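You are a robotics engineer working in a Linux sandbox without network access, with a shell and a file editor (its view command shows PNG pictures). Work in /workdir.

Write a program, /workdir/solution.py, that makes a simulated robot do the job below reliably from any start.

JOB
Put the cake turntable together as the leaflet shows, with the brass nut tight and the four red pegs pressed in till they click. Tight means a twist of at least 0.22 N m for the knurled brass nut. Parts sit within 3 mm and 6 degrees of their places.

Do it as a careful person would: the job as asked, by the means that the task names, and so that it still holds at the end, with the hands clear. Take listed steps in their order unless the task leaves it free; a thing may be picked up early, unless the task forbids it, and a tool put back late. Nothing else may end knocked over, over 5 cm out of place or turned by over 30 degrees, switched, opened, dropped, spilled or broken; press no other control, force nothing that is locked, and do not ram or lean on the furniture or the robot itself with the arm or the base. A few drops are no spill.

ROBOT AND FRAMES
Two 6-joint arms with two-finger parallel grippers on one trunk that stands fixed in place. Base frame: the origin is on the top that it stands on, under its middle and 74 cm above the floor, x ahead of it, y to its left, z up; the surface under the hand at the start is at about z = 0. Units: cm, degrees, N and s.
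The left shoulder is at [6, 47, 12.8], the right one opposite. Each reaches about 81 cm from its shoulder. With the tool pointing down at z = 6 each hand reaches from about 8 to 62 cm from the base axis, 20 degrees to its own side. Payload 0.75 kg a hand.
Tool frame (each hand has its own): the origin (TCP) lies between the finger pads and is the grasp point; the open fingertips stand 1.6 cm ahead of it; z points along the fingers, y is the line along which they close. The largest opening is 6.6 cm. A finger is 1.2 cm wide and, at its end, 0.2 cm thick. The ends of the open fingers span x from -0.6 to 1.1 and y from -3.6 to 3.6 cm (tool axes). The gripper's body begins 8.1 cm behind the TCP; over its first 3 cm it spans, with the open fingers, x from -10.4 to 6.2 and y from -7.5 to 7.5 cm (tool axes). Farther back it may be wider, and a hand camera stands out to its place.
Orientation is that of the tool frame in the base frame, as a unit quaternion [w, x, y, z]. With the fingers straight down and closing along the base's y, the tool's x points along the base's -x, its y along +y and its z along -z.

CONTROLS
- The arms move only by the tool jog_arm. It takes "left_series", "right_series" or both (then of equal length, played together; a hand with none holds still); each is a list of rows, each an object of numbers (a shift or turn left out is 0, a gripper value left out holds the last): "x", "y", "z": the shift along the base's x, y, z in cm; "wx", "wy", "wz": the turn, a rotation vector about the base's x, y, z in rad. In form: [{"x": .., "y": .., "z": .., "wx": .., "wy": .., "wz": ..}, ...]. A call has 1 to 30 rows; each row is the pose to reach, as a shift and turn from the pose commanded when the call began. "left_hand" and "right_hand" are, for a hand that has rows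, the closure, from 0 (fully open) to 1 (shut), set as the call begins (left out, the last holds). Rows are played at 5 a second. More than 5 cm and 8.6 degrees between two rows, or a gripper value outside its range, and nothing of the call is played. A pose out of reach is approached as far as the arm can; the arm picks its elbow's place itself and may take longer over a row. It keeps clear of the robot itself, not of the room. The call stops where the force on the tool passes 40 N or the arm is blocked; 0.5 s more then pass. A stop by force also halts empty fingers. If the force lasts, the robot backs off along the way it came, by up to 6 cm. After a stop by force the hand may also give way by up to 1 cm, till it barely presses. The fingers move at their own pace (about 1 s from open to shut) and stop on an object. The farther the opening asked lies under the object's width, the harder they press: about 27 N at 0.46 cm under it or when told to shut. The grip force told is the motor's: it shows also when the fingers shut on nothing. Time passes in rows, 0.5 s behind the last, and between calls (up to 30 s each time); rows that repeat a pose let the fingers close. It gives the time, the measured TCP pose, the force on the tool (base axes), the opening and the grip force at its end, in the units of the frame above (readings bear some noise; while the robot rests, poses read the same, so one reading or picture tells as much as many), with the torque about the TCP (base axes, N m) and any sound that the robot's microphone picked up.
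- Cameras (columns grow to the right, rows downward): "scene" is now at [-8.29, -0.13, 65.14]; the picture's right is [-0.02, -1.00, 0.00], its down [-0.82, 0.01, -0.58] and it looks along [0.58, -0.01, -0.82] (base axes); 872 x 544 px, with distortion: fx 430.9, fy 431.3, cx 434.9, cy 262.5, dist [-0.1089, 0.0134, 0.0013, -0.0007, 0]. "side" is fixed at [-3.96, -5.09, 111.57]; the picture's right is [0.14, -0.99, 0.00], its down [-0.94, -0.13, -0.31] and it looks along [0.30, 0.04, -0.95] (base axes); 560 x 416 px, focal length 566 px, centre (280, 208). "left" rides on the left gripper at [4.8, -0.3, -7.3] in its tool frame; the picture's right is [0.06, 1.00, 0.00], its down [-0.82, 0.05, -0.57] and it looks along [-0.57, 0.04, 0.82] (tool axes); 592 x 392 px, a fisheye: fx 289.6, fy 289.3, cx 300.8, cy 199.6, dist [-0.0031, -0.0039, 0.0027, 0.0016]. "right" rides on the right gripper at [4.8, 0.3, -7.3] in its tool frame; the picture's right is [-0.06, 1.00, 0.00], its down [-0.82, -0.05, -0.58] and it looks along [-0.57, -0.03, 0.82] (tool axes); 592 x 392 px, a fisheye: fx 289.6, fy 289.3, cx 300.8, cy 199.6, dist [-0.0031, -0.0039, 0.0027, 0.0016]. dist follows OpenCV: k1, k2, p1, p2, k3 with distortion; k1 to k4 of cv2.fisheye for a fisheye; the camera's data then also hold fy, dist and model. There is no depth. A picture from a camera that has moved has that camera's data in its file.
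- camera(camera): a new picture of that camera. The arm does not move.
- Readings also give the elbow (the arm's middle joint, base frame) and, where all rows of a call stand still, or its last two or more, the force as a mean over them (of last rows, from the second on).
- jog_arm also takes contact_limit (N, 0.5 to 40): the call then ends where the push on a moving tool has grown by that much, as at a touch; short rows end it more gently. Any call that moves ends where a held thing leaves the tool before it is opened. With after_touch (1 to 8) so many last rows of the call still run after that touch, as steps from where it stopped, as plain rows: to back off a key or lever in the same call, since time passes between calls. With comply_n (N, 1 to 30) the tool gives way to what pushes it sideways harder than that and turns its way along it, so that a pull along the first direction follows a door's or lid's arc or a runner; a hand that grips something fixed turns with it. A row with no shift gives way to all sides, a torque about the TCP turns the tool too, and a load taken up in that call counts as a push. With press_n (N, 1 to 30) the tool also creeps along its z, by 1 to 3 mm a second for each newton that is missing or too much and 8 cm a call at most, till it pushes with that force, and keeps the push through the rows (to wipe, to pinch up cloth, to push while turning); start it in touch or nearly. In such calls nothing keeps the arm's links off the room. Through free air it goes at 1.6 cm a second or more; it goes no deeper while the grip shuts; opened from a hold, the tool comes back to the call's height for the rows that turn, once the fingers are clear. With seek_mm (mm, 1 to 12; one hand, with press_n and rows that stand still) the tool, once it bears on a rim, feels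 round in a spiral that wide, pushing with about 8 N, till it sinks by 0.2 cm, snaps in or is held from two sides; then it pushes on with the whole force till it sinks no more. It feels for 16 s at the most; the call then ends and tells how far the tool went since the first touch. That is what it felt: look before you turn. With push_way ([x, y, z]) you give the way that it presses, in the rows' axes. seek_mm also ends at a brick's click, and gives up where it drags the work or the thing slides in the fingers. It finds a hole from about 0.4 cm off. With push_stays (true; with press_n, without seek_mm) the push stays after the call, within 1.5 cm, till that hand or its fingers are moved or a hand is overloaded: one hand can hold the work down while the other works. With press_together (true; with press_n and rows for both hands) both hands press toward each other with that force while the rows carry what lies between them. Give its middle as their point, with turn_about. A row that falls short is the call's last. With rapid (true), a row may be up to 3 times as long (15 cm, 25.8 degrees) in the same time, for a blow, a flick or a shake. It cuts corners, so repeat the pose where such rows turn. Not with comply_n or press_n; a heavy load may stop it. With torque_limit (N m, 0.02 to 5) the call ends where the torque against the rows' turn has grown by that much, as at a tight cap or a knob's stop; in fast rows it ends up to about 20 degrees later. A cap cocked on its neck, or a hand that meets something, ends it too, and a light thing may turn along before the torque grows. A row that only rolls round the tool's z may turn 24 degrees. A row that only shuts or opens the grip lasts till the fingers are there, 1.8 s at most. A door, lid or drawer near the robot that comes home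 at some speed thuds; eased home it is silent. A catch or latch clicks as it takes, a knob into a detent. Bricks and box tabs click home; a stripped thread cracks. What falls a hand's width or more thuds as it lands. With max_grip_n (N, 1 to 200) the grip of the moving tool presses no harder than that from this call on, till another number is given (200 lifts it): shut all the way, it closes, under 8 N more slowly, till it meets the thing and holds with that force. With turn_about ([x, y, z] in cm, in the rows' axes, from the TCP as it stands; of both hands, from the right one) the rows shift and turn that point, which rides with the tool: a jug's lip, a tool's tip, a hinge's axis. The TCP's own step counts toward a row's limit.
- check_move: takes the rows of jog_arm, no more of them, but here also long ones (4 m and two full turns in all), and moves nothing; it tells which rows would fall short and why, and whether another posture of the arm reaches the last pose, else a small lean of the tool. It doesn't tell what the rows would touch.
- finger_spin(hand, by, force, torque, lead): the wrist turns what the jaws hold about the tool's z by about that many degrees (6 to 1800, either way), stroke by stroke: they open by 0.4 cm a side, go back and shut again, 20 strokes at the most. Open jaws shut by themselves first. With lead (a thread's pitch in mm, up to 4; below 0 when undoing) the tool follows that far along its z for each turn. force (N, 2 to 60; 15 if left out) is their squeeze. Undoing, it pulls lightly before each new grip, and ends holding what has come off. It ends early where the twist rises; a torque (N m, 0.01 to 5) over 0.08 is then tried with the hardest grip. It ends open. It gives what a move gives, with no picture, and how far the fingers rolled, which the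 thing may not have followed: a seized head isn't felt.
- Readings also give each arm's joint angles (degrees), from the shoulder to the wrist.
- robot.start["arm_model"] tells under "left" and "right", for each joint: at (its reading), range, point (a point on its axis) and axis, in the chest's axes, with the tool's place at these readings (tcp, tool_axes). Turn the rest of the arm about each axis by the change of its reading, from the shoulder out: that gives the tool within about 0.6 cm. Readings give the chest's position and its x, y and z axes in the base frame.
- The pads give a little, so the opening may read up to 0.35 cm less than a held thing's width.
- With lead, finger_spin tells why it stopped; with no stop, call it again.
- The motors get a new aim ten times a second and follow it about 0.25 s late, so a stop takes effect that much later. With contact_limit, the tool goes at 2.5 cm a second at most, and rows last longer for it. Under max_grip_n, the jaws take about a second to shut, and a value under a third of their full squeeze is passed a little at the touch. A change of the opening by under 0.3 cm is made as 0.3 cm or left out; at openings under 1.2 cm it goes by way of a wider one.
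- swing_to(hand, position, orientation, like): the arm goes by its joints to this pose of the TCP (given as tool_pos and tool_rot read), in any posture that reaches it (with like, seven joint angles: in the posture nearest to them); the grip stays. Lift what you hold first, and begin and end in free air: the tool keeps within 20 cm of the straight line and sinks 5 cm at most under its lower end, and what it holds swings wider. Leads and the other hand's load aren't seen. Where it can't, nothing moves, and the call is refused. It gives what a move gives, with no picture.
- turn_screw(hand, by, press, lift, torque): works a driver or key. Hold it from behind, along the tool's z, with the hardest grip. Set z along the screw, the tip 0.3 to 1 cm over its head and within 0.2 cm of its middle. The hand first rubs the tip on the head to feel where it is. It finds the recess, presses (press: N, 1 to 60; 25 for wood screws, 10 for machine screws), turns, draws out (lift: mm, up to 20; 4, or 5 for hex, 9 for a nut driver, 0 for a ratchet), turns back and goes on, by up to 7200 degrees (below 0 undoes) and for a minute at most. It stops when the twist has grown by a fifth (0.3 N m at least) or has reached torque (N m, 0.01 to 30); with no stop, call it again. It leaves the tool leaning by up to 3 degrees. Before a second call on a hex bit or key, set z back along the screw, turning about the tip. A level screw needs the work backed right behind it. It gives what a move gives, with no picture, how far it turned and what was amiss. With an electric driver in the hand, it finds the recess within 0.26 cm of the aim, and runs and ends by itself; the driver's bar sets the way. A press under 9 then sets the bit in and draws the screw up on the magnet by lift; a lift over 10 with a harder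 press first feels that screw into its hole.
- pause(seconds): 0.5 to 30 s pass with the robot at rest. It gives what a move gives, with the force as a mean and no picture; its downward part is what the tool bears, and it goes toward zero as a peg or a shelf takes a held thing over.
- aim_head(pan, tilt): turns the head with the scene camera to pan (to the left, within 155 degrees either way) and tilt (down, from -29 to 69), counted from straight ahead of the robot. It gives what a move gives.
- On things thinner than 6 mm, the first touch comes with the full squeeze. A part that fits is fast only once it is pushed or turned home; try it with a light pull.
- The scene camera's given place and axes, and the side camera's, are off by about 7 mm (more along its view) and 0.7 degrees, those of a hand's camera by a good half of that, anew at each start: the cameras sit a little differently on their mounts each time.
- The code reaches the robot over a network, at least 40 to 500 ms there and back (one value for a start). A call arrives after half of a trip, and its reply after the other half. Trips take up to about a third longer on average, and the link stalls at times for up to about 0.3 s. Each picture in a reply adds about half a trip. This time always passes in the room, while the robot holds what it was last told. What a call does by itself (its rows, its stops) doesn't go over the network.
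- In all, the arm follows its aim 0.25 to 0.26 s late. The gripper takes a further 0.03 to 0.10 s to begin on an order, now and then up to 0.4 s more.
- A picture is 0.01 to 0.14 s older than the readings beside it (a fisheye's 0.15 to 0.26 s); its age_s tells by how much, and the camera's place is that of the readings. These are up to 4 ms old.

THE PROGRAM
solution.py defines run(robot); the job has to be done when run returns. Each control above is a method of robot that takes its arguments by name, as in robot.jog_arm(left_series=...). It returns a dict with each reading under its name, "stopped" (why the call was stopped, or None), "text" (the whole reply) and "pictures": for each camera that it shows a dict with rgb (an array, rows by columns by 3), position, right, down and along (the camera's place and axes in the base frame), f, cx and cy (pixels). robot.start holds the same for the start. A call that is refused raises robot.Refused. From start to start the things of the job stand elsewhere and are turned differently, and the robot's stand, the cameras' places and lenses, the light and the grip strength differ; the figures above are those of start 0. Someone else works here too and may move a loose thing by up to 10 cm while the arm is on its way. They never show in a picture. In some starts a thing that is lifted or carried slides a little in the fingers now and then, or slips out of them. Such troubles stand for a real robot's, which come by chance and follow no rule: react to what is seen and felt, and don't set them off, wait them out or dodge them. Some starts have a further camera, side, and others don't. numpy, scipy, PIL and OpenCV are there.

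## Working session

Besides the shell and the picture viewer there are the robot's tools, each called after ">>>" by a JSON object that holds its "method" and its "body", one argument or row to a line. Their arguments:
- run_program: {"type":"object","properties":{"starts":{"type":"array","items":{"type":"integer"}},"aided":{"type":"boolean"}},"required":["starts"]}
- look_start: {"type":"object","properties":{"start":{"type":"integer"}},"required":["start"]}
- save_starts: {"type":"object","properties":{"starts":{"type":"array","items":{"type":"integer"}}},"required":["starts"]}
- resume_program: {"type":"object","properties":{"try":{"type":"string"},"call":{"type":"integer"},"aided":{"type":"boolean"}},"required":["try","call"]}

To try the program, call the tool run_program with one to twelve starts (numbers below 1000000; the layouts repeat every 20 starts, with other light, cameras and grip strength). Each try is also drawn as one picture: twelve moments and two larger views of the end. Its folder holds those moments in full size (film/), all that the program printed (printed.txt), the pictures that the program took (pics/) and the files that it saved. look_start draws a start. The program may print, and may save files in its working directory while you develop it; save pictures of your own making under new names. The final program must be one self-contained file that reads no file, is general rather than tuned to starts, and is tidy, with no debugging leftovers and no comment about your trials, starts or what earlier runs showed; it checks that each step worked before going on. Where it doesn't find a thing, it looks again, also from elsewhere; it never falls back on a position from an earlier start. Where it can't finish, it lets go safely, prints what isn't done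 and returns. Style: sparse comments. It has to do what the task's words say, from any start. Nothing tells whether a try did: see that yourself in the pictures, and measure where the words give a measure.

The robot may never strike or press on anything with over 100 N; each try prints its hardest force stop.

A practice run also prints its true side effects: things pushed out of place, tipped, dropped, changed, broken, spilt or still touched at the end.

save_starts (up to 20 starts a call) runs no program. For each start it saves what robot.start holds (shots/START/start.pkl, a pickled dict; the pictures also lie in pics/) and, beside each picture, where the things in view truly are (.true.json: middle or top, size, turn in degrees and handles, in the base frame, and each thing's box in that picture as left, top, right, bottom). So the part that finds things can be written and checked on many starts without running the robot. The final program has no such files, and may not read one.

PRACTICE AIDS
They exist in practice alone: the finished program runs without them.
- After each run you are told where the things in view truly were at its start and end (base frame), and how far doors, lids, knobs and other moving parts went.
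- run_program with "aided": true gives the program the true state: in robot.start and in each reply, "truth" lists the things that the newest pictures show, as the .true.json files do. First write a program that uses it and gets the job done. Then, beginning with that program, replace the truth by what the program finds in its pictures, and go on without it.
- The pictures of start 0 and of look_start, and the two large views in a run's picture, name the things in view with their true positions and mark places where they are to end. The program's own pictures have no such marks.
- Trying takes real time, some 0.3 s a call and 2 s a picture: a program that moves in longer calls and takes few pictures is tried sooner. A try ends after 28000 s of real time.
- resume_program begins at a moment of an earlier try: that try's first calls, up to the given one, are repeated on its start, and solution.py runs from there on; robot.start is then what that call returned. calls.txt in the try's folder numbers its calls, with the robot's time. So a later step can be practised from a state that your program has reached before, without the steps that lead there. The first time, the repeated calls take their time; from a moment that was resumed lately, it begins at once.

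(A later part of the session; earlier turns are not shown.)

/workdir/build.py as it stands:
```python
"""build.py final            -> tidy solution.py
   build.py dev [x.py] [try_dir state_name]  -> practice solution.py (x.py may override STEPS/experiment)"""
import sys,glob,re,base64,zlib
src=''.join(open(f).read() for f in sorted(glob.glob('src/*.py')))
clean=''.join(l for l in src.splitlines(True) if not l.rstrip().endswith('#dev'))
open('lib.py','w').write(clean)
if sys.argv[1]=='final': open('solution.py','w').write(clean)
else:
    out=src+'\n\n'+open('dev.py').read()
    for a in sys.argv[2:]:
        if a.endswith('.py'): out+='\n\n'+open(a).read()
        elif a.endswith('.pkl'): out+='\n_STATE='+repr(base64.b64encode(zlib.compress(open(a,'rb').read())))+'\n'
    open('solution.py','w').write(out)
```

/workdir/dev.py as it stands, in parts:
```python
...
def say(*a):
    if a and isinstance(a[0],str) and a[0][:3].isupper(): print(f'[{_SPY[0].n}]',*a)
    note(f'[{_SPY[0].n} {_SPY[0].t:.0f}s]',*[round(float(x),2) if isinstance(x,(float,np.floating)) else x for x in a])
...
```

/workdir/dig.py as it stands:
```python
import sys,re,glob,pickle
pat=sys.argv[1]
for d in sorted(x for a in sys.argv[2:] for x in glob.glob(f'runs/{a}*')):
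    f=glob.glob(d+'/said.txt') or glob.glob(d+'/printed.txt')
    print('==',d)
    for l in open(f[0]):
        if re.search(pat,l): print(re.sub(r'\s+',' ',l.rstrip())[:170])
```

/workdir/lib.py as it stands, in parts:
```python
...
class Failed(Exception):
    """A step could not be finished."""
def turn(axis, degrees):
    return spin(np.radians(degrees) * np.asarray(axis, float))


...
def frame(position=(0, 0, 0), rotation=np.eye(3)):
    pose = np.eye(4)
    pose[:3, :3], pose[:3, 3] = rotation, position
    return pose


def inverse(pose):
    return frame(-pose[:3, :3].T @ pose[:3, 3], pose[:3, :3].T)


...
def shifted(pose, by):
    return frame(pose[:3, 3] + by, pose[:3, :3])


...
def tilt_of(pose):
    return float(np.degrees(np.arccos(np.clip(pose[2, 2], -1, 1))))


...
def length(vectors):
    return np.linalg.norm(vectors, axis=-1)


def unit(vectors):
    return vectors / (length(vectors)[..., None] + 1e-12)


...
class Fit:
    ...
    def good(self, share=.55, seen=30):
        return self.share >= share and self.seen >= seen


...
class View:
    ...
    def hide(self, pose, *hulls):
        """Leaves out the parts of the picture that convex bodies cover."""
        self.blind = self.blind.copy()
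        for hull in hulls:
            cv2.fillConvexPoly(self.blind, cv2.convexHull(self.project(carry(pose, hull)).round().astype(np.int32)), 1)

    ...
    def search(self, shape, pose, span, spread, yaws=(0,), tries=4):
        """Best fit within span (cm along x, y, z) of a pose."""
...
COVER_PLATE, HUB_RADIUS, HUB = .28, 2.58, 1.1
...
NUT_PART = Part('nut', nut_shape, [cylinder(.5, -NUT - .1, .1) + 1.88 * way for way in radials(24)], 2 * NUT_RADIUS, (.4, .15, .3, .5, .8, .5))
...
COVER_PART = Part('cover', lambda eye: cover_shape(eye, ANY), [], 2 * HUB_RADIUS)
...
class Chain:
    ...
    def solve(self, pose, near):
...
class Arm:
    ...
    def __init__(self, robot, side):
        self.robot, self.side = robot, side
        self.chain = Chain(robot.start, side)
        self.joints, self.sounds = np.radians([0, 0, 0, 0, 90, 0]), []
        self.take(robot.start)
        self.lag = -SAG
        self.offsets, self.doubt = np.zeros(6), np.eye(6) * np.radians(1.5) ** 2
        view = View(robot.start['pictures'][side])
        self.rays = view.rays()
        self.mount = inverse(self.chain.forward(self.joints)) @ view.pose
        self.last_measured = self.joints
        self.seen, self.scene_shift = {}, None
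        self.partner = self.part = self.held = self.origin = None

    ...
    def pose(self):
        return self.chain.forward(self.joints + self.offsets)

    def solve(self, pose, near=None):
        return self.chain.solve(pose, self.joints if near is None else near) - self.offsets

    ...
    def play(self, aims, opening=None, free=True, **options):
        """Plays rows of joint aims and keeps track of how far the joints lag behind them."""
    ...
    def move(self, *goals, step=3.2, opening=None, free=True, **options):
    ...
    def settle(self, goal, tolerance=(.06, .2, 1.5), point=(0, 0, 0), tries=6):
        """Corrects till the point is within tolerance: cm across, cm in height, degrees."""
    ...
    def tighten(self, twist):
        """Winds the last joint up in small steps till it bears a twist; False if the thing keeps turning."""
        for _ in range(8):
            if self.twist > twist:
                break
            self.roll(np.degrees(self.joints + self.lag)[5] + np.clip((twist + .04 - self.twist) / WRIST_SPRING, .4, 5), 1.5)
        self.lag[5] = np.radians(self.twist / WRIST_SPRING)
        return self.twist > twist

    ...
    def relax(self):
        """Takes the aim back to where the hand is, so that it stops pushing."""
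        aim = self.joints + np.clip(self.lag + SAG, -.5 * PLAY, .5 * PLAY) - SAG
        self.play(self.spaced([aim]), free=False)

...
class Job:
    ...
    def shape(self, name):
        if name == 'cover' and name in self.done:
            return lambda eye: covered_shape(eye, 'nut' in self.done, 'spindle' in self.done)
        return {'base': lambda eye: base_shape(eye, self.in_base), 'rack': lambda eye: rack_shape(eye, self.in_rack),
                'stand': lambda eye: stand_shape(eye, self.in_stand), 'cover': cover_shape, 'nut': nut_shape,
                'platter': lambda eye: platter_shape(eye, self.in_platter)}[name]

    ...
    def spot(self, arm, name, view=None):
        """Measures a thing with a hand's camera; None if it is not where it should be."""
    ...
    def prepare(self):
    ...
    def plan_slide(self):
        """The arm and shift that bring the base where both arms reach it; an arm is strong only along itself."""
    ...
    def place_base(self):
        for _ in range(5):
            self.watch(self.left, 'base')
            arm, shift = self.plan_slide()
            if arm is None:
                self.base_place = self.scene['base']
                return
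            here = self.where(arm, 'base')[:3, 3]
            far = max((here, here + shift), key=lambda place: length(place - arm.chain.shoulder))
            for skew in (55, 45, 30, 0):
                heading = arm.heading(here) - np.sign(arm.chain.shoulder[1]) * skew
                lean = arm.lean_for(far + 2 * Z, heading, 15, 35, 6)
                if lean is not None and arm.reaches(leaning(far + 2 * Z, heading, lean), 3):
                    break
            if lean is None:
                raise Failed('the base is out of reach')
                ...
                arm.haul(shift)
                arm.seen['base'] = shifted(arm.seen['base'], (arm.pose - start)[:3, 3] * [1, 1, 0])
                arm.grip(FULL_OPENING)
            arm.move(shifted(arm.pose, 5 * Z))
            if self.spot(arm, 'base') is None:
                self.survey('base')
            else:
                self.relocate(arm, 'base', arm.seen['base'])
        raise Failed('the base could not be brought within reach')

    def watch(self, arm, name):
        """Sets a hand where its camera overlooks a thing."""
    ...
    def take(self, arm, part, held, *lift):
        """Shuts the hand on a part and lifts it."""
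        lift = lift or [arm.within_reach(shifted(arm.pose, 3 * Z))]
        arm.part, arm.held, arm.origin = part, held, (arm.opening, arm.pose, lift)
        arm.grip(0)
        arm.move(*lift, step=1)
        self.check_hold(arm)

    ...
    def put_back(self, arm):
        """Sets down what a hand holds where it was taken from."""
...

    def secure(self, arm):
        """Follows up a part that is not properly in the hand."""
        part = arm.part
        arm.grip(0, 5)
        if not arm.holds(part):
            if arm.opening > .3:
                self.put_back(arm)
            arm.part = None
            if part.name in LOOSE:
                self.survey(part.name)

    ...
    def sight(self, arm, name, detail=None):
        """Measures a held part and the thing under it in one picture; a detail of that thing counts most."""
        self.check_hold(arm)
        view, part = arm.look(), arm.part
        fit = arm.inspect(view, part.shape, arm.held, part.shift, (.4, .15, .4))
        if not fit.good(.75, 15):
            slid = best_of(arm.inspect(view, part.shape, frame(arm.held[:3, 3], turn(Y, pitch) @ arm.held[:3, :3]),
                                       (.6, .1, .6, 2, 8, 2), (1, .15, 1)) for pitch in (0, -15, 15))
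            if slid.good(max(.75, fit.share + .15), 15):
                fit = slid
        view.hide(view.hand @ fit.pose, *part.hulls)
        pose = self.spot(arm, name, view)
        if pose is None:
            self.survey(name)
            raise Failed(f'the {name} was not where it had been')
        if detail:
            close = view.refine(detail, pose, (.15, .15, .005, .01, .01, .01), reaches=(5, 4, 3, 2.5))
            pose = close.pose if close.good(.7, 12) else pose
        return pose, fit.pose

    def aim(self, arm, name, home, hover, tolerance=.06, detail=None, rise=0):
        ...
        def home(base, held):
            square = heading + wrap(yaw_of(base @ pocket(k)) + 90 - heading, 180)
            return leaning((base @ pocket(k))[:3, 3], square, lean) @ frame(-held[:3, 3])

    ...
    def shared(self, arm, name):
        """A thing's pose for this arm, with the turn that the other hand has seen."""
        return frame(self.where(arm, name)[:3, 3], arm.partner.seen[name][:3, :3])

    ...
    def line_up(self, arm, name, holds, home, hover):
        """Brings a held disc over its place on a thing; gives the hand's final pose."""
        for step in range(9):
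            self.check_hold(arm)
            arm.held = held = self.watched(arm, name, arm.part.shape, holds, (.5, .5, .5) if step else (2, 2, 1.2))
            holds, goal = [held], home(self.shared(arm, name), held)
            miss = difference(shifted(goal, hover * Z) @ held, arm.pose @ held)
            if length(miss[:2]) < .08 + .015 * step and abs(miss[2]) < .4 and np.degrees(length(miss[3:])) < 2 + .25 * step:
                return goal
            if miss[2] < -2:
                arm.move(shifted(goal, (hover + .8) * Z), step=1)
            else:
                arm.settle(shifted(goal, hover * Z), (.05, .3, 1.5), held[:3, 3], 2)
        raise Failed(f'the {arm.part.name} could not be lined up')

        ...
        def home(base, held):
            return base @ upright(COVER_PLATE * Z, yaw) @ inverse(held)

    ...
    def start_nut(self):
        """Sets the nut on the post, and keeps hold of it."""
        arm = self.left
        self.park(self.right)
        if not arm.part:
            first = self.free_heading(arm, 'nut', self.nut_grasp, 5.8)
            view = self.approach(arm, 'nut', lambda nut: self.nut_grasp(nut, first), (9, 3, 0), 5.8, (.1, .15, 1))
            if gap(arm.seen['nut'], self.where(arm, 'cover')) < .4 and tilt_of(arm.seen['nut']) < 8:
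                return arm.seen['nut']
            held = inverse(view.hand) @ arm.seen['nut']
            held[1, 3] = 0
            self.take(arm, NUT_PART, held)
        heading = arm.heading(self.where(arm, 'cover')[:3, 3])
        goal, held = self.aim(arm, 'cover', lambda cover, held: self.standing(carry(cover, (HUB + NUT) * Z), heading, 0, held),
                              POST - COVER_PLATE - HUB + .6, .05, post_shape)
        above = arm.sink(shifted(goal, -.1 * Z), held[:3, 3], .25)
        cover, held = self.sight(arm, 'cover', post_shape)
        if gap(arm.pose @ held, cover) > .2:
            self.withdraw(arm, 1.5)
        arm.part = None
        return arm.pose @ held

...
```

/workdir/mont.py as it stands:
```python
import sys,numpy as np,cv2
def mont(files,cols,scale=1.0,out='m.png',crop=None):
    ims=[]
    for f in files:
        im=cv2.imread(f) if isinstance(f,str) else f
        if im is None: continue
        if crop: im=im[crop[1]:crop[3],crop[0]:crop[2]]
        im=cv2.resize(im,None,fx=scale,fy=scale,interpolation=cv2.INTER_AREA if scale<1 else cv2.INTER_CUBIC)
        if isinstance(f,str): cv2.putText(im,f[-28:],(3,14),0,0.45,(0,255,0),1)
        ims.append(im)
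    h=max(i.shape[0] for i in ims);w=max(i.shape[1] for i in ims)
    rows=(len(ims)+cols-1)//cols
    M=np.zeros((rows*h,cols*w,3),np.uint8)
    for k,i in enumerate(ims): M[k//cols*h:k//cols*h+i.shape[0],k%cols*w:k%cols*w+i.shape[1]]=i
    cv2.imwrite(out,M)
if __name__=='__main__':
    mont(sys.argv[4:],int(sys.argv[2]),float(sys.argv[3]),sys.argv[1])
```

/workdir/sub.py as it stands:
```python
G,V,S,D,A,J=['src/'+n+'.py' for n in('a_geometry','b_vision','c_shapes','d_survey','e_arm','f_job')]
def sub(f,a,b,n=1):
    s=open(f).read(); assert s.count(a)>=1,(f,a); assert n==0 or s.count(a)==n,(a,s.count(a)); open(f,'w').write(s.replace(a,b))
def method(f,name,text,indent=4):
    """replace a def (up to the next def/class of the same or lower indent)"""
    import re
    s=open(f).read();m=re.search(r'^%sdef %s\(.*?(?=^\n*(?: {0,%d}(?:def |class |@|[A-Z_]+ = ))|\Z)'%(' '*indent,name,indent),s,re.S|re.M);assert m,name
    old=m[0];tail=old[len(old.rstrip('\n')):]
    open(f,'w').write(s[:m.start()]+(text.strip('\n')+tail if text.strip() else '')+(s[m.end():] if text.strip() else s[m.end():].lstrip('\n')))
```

```bash
cd /workdir; sed -n '/^\[26[0-9]/,/^\[312/p' runs/027_start40/said.txt | cut -c1-170 | grep -v 'tighten\|miss' | head -60; python3 dig.py 'drag|haul|force on' 027_start49 | head -40; python3 mont.py m1.png 3 0.5 runs/027_start40/v02[78]*_held.jpg
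```

```text
[261 381s] scene nut [25.29  6.72  2.49] rv[0. 0. 0.] 99 0.99 set()
[261 381s] ===== fit_nut
[263 385s] left nut [26.15  7.15  2.6 ] rv[0. 0. 0.] 101 0.75 [-0.   0.7 -0.6  1.  -0.4 -0.8]
[265 388s] left nut [26.16  7.23  2.6 ] rv[-0.1  0.2  0.1] 100 0.77 [-0.   0.7 -0.6  1.3 -0.3 -1. ]
[267 390s] left nut [26.12  7.21  2.61] rv[-0.1  0.   0.1] 98 0.71 [-0.   0.7 -0.5  1.4 -0.3 -1. ]
[269 394s] width nut 4.34 [-0.31  0.   -0.96] rv[ 51.5 172.4   0.1]
[271 397s] slid [-0.34  0.01  0.31  0.34 17.59 -0.06] 71 0.85
[271 397s] held [-0.34  0.01  0.31  0.34 17.59 -0.06] 71 0.85 4.31
[271 397s] left cover [36.89  2.36  7.65] rv[-0.  -0.1  9. ] 170 0.85 [-0.   0.3 -0.5  1.1 -0.  -1. ]
[271 397s] detail [-0.01 -0.  ] 50 0.88
[271 397s] to go [-0.36  0.43 -4.05]
[273 400s] slid [-0.35  0.02  0.32  0.29 17.24 -0.07] 73 0.82
[273 400s] held [-0.35  0.02  0.32  0.29 17.24 -0.07] 73 0.82 4.31
[273 400s] left cover [36.91  2.37  7.67] rv[-0.1 -0.   8.7] 160 0.74 [-0.   0.4 -0.4  1.2  0.2 -0.9]
[273 400s] detail [-0.06 -0.  ] 44 0.61
[273 400s] to go [ 0.32 -0.03 -1.43]
[278 407s] settled [ 0.1   0.11 -1.67]
[281 408s] slid [-0.32 -0.    0.27  0.14 18.08 -0.02] 71 0.72
[281 408s] held [-0.04 -0.05  0.64  0.02  0.42 -0.  ] 85 0.33 4.31
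[281 408s] left cover [36.72  2.41  7.62] rv[-0.1 -0.1  8.5] 168 0.67 [-0.   0.3 -0.4  1.2  0.4 -0.9]
[281 408s] detail [-0.04  0.  ] 62 0.37
[281 408s] to go [ 0.08 -0.12 -1.53]
[286 415s] settled [ 0.02  0.05 -1.65]
[288 418s] slid [-0.27  0.    0.17  0.09 19.01 -0.02] 71 0.75
[288 418s] held [ 0.09  0.01 -0.89 -0.01  0.77 -0.  ] 70 0.37 4.31
[288 418s] left cover [36.7   2.51  7.69] rv[ 0.  -0.1  8.6] 176 0.73 [-0.   0.4 -0.4  1.1  0.4 -0.8]
[288 418s] detail [-0.02 -0.01] 63 0.54
[288 418s] nut sunk 0.52 [-0.05 -0.04  4.14] [([36.5, 1.9, 10.1], -93.0, 19)] [([36.4, 2.0, 5.7], -82.0, 0)]
   # 289 jog_arm ['stopped in row 5 (left hand): the force on the tool passed its limit at 40 N (the readings are from after the stop)']
[297 429s] stroke 45.45 4.31 0.01 [ 0.5 -1.5  1. ]
[300 433s] left cover [36.76  2.37  7.72] rv[0.3 0.2 9.3] 130 0.9 [-0.   0.5 -0.6  1.1  0.2 -0.9]
[300 433s] nut [ 0.08 -0.13  3.13] 71 0.89 [([36.4, 2.0, 10.0], -137.0, 0)] [([36.4, 2.0, 5.7], -82.0, 0)]
[307 448s] stroke 318.78 4.34 0.05 [ 6.  -9.8  0.8]
[310 455s] left cover [36.8   2.32  7.71] rv[0.1 0.1 8.9] 129 0.9 [-0.   0.5 -0.6  1.2  0.1 -0.9]
[310 455s] nut [ 0.08 -0.02  2.84] 71 0.72 [([36.4, 2.0, 9.8], -105.0, 0)] [([36.4, 2.0, 5.7], -82.0, 0)]
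[314 467s] stroke 319.0 4.34 0.07 [  8.6 -14.1   2.6]
[317 473s] left cover [36.85  2.29  7.72] rv[0.2 0.2 8.8] 123 0.89 [-0.   0.5 -0.7  1.2  0.  -0.9]
[317 473s] nut [0.07 0.02 2.63] 71 0.79 [([36.4, 2.1, 9.6], -69.0, 0)] [([36.4, 2.1, 5.7], -82.0, 0)]
[326 504s] stroke 318.91 4.34 0.09 [ 4.1 -5.3 -0.4]
[329 510s] left cover [36.89  2.32  7.7 ] rv[-0.   0.1  9.5] 122 0.89 [-0.   0.5 -0.7  1.3 -0.  -0.9]
[329 510s] nut [ 0.04 -0.12  2.56] 72 0.85 [([36.4, 2.1, 9.5], -34.0, 0)] [([36.4, 2.1, 5.7], -82.0, 0)]
   # 335 jog_arm ['stopped in row 13 (left hand): the torque grew by the amount asked']
[340 531s] stroke 124.16 4.34 0.45 [  7.  -10.9   7.2]
[342 532s] left cover [36.9   2.37  7.67] rv[-0.1 -0.1  8.4] 118 0.91 [-0.   0.5 -0.7  1.2  0.  -0.9]
[342 532s] nut [-0.06  0.02  2.42] 72 0.79 [([36.4, 2.1, 9.4], -162.0, 0)] [([36.4, 2.1, 5.7], -82.0, 0)]
   # 348 jog_arm ['stopped in row 3 (left hand): the torque grew by the amount asked']
[351 543s] stroke 0.42 4.34 0.49 [-10.2  12.7  -6.6]
[353 545s] left cover [36.89  2.4   7.67] rv[-0.  -0.1  8.5] 120 0.91 [-0.   0.5 -0.6  1.2  0.  -0.9]
[353 545s] nut [-0.06  0.01  2.4 ] 72 0.82 [([36.4, 2.1, 9.4], -164.0, 0)] [([36.4, 2.1, 5.7], -82.0, 0)]
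[356 549s] ===== fit_spindle
[358 552s] left stand [23.19 27.21  2.99] rv[-0.1 -0.3  0.8] 96 0.91 [-0.   1.  -1.7  0.8  1.6 -1.1]
[360 554s] left stand [23.2  26.94  3.14] rv[0.1 0.  1.3] 128 0.91 [-0.   1.  -1.4  0.6  1.  -1.3]
[367 561s] left stand [23.2  26.86  3.11] rv[0.1 0.1 1.6] 132 0.85 [-0.   1.  -1.4  0.7  0.8 -1.3]
[369 565s] width spindle 1.09 [-0.25  0.   -0.84] rv[ -66.6 -150.7   10.1]
[371 568s] slid [-0.03  0.   -0.19 -0.25 -0.11  0.08] 71 0.68
[371 568s] held [-0.09  0.   -0.09 -0.34  0.42  0.1 ] 71 0.7 1.09
[371 568s] left cover [36.93  2.23  7.68] rv[-0.   0.1  8.8] 201 0.82 [-0.   1.  -1.4  1.1  0.7 -1.2]
[371 568s] detail [-0.02 -0.01] 24 1.0
[371 568s] to go [-0.2  -0.28 -4.08]
[373 570s] held [-0.12  0.   -0.03 -0.54  0.79  0.16] 71 0.79 1.09
== runs/027_start49
[15 26s] drag left [-3.08 7.11 -0. ] -109.61 35 2.62
[16 28s] haul [-3.03 6.84 0. ] [ 24.9 -28.2 3.2] 2.62
 # 17 jog_arm ['stopped in row 2 (left hand): the force on the tool passed its limit at 40 N (the readings are from after the stop)']
[30 48s] drag left [-3.61 6.29 -0. ] -109.17 35 2.59
[31 49s] haul [-3.57 5.94 -0.01] [ 25.2 -28. 2.9] 2.59
 # 32 jog_arm ['stopped in row 2 (left hand): the force on the tool passed its limit at 40 N (the readings are from after the stop)']
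[45 69s] drag left [-3.27 5.62 -0. ] -108.83 35 2.58
[46 70s] haul [-3.23 5.39 -0.01] [ 26.1 -28.6 1.3] 2.59
[47 72s] haul [-2.66 4.38 -0.02] [ 24.7 -28.6 0.2] 2.58
[48 73s] haul [-1.92 3.37 -0.03] [ 23.9 -27.7 -0.5] 2.58
[49 75s] haul [-1.28 2.4 -0.02] [ 23.7 -28.4 -2. ] 2.58
[50 76s] haul [-0.62 1.3 -0.04] [ 24.1 -26.5 -2. ] 2.58
[51 78s] haul [ 0.09 0.34 -0.02] [ 22.2 -25. -1.4] 2.58
```

View /workdir/m1.png

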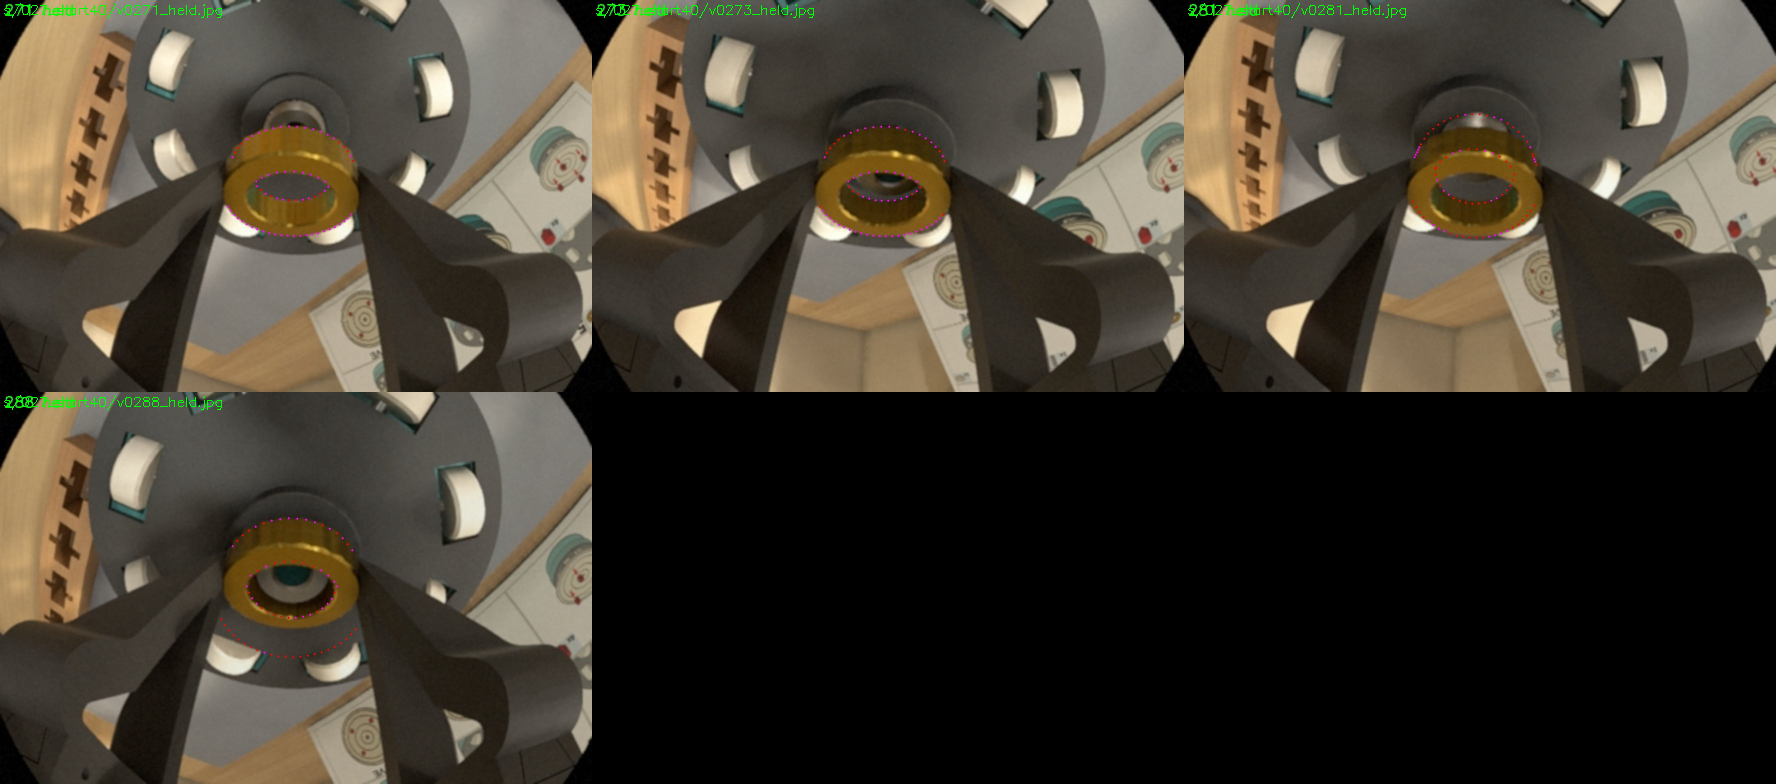

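```bash
cd /workdir; cat > t6.py <<'E'
import glob,re,numpy as np
for d in sorted(glob.glob('runs/02[3-7]*')):
    t=open(d+'/said.txt').read();o=''
    for l in t.split('\n'):
        if ' drag ' in l: o+=' |'+l.split()[3][0]+':'
        m=re.search(r'haul \[.*?\] \[(.*?)\]',l)
        if m: f=np.array(m[1].split(),float);o+=f' {np.linalg.norm(f):.0f}({f[2]:.0f})'
        if 'passed its limit' in l: o+=' STOP'
    if o: print(d[5:],o[:170])
E
python3 t6.py
```

```text
023_start24  |l: 35(2) 30(2) 34(0) 36(1) 36(-0)
023_start25  |l: 37(-0) 35(1) 36(-0) 36(0)
023_start27  |l: 31(1) 35(0) 34(0) 35(0) 35(0) 35(1) 34(0) 32(1)
023_start30  |l: 35(2) 31(0) 36(0) 37(-1) 36(2)
023_start31  |l: 36(1) 35(1) 36(0) 34(-0) 35(0) 35(-0)
023_start32  |l: 35(3) 35(2) 36(2)
023_start33  |l: 36(2) 36(1) 36(2)
023_start34  |l: 35(2) 34(1) 34(1) 34(-1)
024_start24  |l: 34(0) 34(1) 33(0) 35(1) 35(-0)
024_start27  |l: 35(2) 36(2) 35(1) 36(0) 34(0) 34(0) 34(0) 33(1)
025_start40  |l: 39(0) 37(0) 36(1) 36(1) 34(0) 34(-1)
025_start41  |l: 35(2) 35(1) 37(1) 35(0)
025_start42  |l: 35(1) 30(0) 35(0) 36(0)
025_start45  |l: 36(2) 35(1) 36(1) 36(2)
025_start49  |l: 38(2) STOP |l: 39(3) STOP |l: 40(1) 37(-2) 37(-2) 36(-3) 35(-3) 34(-4) 33(-3)
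025_start50  |l: 37(2) 35(3) 36(2) 37(1) 37(2)
025_start51  |l: 37(2) 35(1) 33(0) 35(0) 35(0) 35(-0)
025_start55  |l: 34(2) 30(2) 34(-0) 35(-0)
026_start45  |l: 38(2) 33(3) 34(2) 36(-0)
026_start51  |l: 35(0) 35(0) 34(-1) 35(-0) 33(-1) 34(0)
027_start40  |l: 38(1) 36(1) 37(-0) 35(-1) 33(0) 34(1) STOP
027_start42  |l: 35(2) 35(2) 37(0) 37(-0)
027_start49  |l: 38(3) STOP |l: 38(3) STOP |l: 39(1) 38(0) 37(-0) 37(-2) 36(-2) 33(-1)
027_start55  |l: 35(2) 35(2) 35(2) 35(1)
```

```bash
cd /workdir; python3 - <<'E'
from sub import *
method(A,'haul','''
    def haul(self, shift):
        """Drags what the hand holds across the table, leading it by as much as it takes and easing its weight."""
        goal = self.pose[:3, 3] + shift
        for _ in range(int(length(shift)) + 8):
            miss = (goal - self.pose[:3, 3]) * [1, 1, 0]
            if miss @ unit(shift) < .3 or self.opening < .5:
                break
            lift = .4 * Z * (self.force[2] > -7 and self.pose[2, 3] < goal[2] + .4)
            change = self.solve(shifted(self.pose, miss * min(1, 1.2 / length(miss)) + lift)) - self.joints
            if self.play([self.joints + self.lag + share * change for share in (.33, .67, 1)], free=False)['stopped']:
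                break
            say('haul', goal - self.pose[:3, 3], self.force, self.opening)  #dev
        self.relax()
''')
E
cat > x4.py <<'E'
def experiment(job):
    job.prepare();job.place_base()
E
python3 build.py dev x4.py
```

```text
(no output)
```

>>> {"method": "run_program", "body": {
  "starts": [49,40],
  "aided": true
}}

```text
start 49: the program ran to its end; ended at 46 s after 29 calls; force stops 0; side effects: none; picture: runs/028_start49/film.png
truly, at the start (base frame, cm): turntable base middle [41.8, -2.9, 5.7], turned -90.0 degrees; roller middle [24.6, -9.8, 3.5], turned 0.0 degrees; roller middle [24.6, -14.5, 3.5], turned 0.0 degrees; roller middle [24.5, -19.2, 3.5], turned 0.0 degrees; roller middle [24.5, -23.9, 3.5], turned 0.0 degrees; roller middle [24.5, -28.6, 3.5], turned 0.0 degrees; roller middle [24.4, -33.3, 3.5], turned 0.0 degrees; roller middle [24.4, -38.0, 3.5], turned 0.0 degrees; roller middle [24.4, -42.7, 3.5], turned 0.0 degrees; roller cover middle [41.8, -32.9, 2.1], turned -80.0 degrees; steel spindle middle [23.9, 12.1, 3.7], turned -90.0 degrees; turntable platter middle [41.2, 27.1, 2.7], turned -90.0 degrees; knurled brass nut middle [25.1, 2.7, 2.0], turned -90.0 degrees; stop peg middle [24.1, 30.5, 3.4], turned -90.0 degrees; stop peg middle [24.0, 25.9, 3.4], turned -90.0 degrees; stop peg middle [24.0, 21.3, 3.4], turned -90.0 degrees
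truly, at the end (base frame, cm): turntable base middle [38.1, 3.7, 5.7], turned -89.0 degrees; roller middle [24.6, -9.8, 3.5], turned 0.0 degrees; roller middle [24.6, -14.5, 3.5], turned 0.0 degrees; roller middle [24.5, -19.2, 3.5], turned 0.0 degrees; roller middle [24.5, -23.9, 3.5], turned 0.0 degrees; roller middle [24.5, -28.6, 3.5], turned 0.0 degrees; roller middle [24.4, -33.3, 3.5], turned 0.0 degrees; roller middle [24.4, -38.0, 3.5], turned 0.0 degrees; roller middle [24.4, -42.7, 3.5], turned 0.0 degrees; roller cover middle [41.8, -32.9, 2.1], turned -80.0 degrees; steel spindle middle [23.9, 12.1, 3.7], turned -90.0 degrees; turntable platter middle [41.2, 27.2, 2.7], turned -90.0 degrees; knurled brass nut middle [25.1, 2.8, 2.0], turned -90.0 degrees; stop peg middle [24.0, 30.5, 3.4], turned -90.0 degrees; stop peg middle [24.0, 25.9, 3.4], turned -90.0 degrees; stop peg middle [24.0, 21.3, 3.4], turned -90.0 degrees

start 40: the program ran to its end; ended at 40 s after 27 calls; force stops 0; side effects: none; picture: runs/028_start40/film.png
truly, at the start (base frame, cm): turntable base middle [39.5, -2.4, 5.7], turned -84.0 degrees; roller middle [24.0, -4.0, 3.5], turned 0.0 degrees; roller middle [24.1, -8.7, 3.5], turned 0.0 degrees; roller middle [24.1, -13.4, 3.5], turned 0.0 degrees; roller middle [24.1, -18.1, 3.5], turned 0.0 degrees; roller middle [24.2, -22.8, 3.5], turned 0.0 degrees; roller middle [24.2, -27.5, 3.5], turned 0.0 degrees; roller middle [24.2, -32.2, 3.5], turned 0.0 degrees; roller middle [24.3, -36.9, 3.5], turned 0.0 degrees; roller cover middle [41.6, -26.8, 2.1], turned -80.0 degrees; steel spindle middle [23.1, 17.8, 3.7], turned -90.0 degrees; turntable platter middle [40.1, 33.2, 2.7], turned -90.0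 degrees; knurled brass nut middle [24.3, 8.5, 2.0], turned -90.0 degrees; stop peg middle [22.9, 36.2, 3.4], turned -90.0 degrees; stop peg middle [23.0, 31.6, 3.4], turned -90.0 degrees; stop peg middle [23.0, 27.0, 3.4], turned -90.0 degrees
truly, at the end (base frame, cm): turntable base middle [36.0, 2.3, 5.7], turned -88.0 degrees; roller middle [24.0, -4.0, 3.5], turned 0.0 degrees; roller middle [24.1, -8.7, 3.5], turned 0.0 degrees; roller middle [24.1, -13.4, 3.5], turned 0.0 degrees; roller middle [24.1, -18.1, 3.5], turned 0.0 degrees; roller middle [24.2, -22.8, 3.5], turned 0.0 degrees; roller middle [24.2, -27.5, 3.5], turned 0.0 degrees; roller middle [24.2, -32.2, 3.5], turned 0.0 degrees; roller middle [24.3, -36.9, 3.5], turned 0.0 degrees; roller cover middle [41.6, -26.8, 2.1], turned -80.0 degrees; steel spindle middle [23.1, 17.8, 3.7], turned -90.0 degrees; turntable platter middle [40.1, 33.2, 2.7], turned -90.0 degrees; knurled brass nut middle [24.3, 8.6, 2.0], turned -90.0 degrees; stop peg middle [22.9, 36.2, 3.4], turned -90.0 degrees; stop peg middle [23.0, 31.6, 3.4], turned -90.0 degrees; stop peg middle [23.0, 27.0, 3.4], turned -90.0 degrees
```

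```bash
cd /workdir; python3 dig.py 'drag|haul|force on' 028
```

```text
== runs/028_start40
[15 25s] drag left [-3.4 4.94 -0. ] -110.49 35 2.63
[16 26s] haul [-3.22 4.67 0.01] [ 21.9 -27.1 -1.3] 2.58
[17 28s] haul [-2.42 3.64 -0. ] [ 21.1 -26.7 -5.3] 2.58
[18 29s] haul [-1.65 2.58 0.01] [ 21.8 -26.2 -4.8] 2.58
[19 30s] haul [-0.93 1.57 0. ] [ 21.1 -26. -7.3] 2.58
[20 32s] haul [-0.18 0.5 -0.04] [ 19.4 -23.2 -9.2] 2.58
[21 33s] haul [ 0.16 0.05 -0.06] [ 20.2 -24.9 -8.5] 2.58
== runs/028_start49
[15 26s] drag left [-3.08 7.11 -0. ] -109.6 35 2.62
[16 27s] haul [-2.97 6.41 -0.01] [ 24.1 -26.5 -4.4] 2.59
[17 29s] haul [-2.47 5.41 -0.02] [ 25.7 -27.4 -7.5] 2.58
[18 30s] haul [-1.77 4.42 -0.07] [ 24.8 -27.9 -8.7] 2.58
[19 32s] haul [-1.12 3.37 -0.09] [ 23.3 -26.4 -8.8] 2.58
[20 33s] haul [-0.48 2.37 -0.09] [ 21.6 -25.6 -8.9] 2.58
[21 35s] haul [ 0.13 1.36 -0.11] [ 20. -25.2 -10.3] 2.58
[22 36s] haul [ 0.54 0.63 -0.11] [ 18.8 -25.7 -11.1] 2.58
[23 38s] haul [ 0.63 0.4 -0.12] [ 17.9 -26.2 -10. ] 2.58
```

```bash
cd /workdir; python3 -c "
import cv2
im=cv2.imread('runs/027_start49/film.png');print(im.shape)
h=im.shape[0];cv2.imwrite('m1.png',im[int(h*.55):])"
```

```text
(1000, 1280, 3)
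```

View /workdir/m1.png

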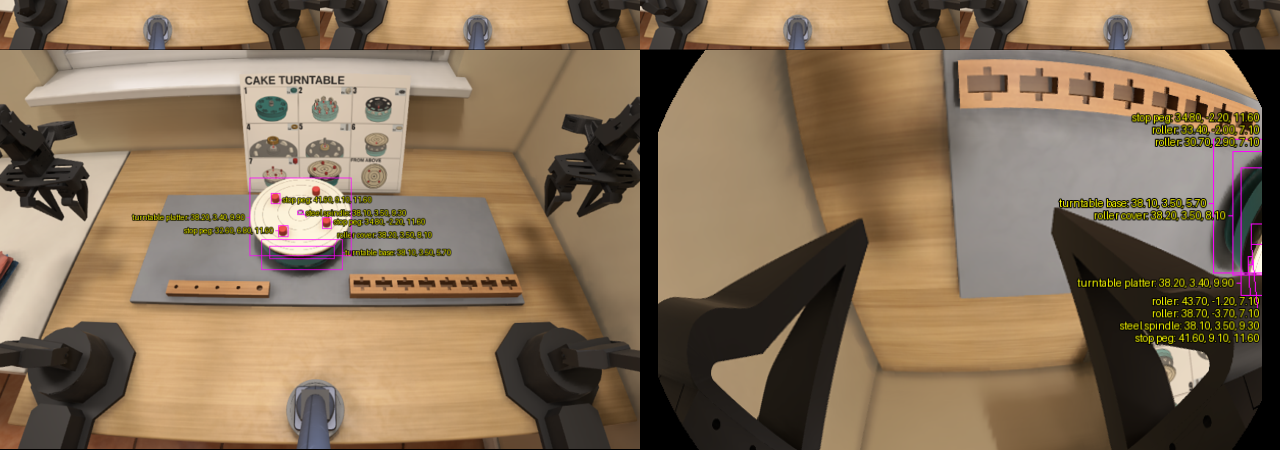

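```bash
cd /workdir; cat > e4.py <<'E'
from sub import *
sub(A,"self.force[2] > -7","self.force[2] > -5")
sub(J,"""        arm.part, arm.held, arm.origin = part, held, (arm.opening, arm.pose, lift)
""","""        arm.part, arm.held, arm.picked, arm.origin = part, held, held, (arm.opening, arm.pose, lift)
""")
sub(A,"self.partner = self.part = self.held = self.origin = None","self.partner = self.part = self.held = self.picked = self.origin = None")
sub(J,"""    def secure(self, arm):""","""    def check_slide(self, arm, held, shift, tilt):
        \"\"\"A part that has slid or tipped too far in the fingers is set down level, to be taken anew.\"\"\"
        if tilt_of(inverse(arm.picked) @ held) > tilt or abs((held - arm.picked)[0, 3]) > shift:
            opening, pose, _ = arm.origin
            pose = pose @ arm.picked @ inverse(held)
            arm.origin = opening, pose, [shifted(pose, 4 * Z)]
            name = arm.part.name
            self.put_back(arm)
            raise Failed(f'the {name} had slid in the fingers')

    def secure(self, arm):""")
sub(J,"""            if slid.good(max(.75, fit.share + .15), 15):
                fit = slid
""","""            if slid.good(max(.65, fit.share + .15), 15):
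                fit = slid
""")
sub(J,"""        view.hide(view.hand @ fit.pose, *part.hulls)
        pose = self.spot(arm, name, view)
""","""        if part is NUT_PART and fit.good(.6, 15):
            self.check_slide(arm, fit.pose, .35, 6)
        view.hide(view.hand @ fit.pose, *part.hulls)
        pose = self.spot(arm, name, view)
""")
sub(J,"""            holds, goal = [held], home(self.shared(arm, name), held)
""","""            if arm.part is COVER_PART:
                self.check_slide(arm, held, 1, 8)
            holds, goal = [held], home(self.shared(arm, name), held)
""")
sub(J,"""        for _ in range(5):
            self.watch(self.left, 'base')
            arm, shift = self.plan_slide()
            if arm is None:
                self.base_place = self.scene['base']
                return
""","""        for _ in range(8):
            self.watch(self.left, 'base')
            arm, shift = self.plan_slide()
            if arm is None:
                break
""")
sub(J,"""        raise Failed('the base could not be brought within reach')
""","""        self.base_place = self.scene['base']
""")
sub(J,"""POST - COVER_PLATE - HUB + .6, .05, post_shape)""","""POST - COVER_PLATE - HUB + .6, .05)""")
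sub(J,"self.sight(arm, 'cover', post_shape)","self.sight(arm, 'cover')")
E
python3 e4.py; python3 dig.py 'held|slid' 027 | grep -v '== ' | awk '{n=NF; s=($3=="slid")?$n:$(n-1); if ($3=="held" && s<0.7) print}' | head -30
```

```text
[281 408s] held [-0.04 -0.05 0.64 0.02 0.42 -0. ] 85 0.33 4.31
[288 418s] held [ 0.09 0.01 -0.89 -0.01 0.77 -0. ] 70 0.37 4.31
[337 552s] held [-0.02 0.03 0.08 -0.07 -0.61 0. ] 83 0.66 4.33
[342 560s] held [ 0.07 0.03 -0.05 -0.21 0.03 0. ] 84 0.63 4.32
[271 431s] held [ 0.02 -0.03 -0.17 -0.01 0.35 -0. ] 81 0.54 4.49
[267 362s] held [-0.01 0.02 -0.01 -0.06 0.67 0. ] 82 0.56 4.53
```

```bash
cd /workdir; python3 - <<'E'
from sub import *
sub(J,"""        if part is NUT_PART and fit.good(.6, 15):
            self.check_slide(arm, fit.pose, .35, 6)
        view.hide(view.hand @ fit.pose, *part.hulls)
""","""        held = fit.pose if fit.good(.5, 10) else arm.held
        if part is NUT_PART:
            self.check_slide(arm, held, .35, 6)
        view.hide(view.hand @ held, *part.hulls)
""")
sub(J,"        return pose, fit.pose\n","        return pose, held\n")
E
cat > x5.py <<'E'
_take=Job.take;_tipped=set()
def _tipping(self,arm,part,held,*lift):
    if part.name in _tipped or part.name=='roller': return _take(self,arm,part,held,*lift)
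    _tipped.add(part.name);rng=np.random.default_rng(int(abs(self.robot.start['left_tool_pos'][0])*100)+len(_tipped))
    angle=rng.choice([-1,1])*rng.uniform(10,18);pose=arm.pose
    if part.name=='platter':
        goal=pose@frame(rotation=turn(Y,angle));lift=[l@frame(rotation=turn(Y,angle)) for l in lift]
    else: goal=shifted(pose@frame(rotation=turn(Y,angle)),.12*Z)
    arm.move(goal,step=.7);arm.settle(goal,(.12,.15,2));say('INDUCED',part.name,angle)
    _take(self,arm,part,held,*lift);arm.origin=arm.origin[0],pose,arm.origin[2]
Job.take=_tipping
E
python3 build.py dev x5.py
```

```text
(no output)
```

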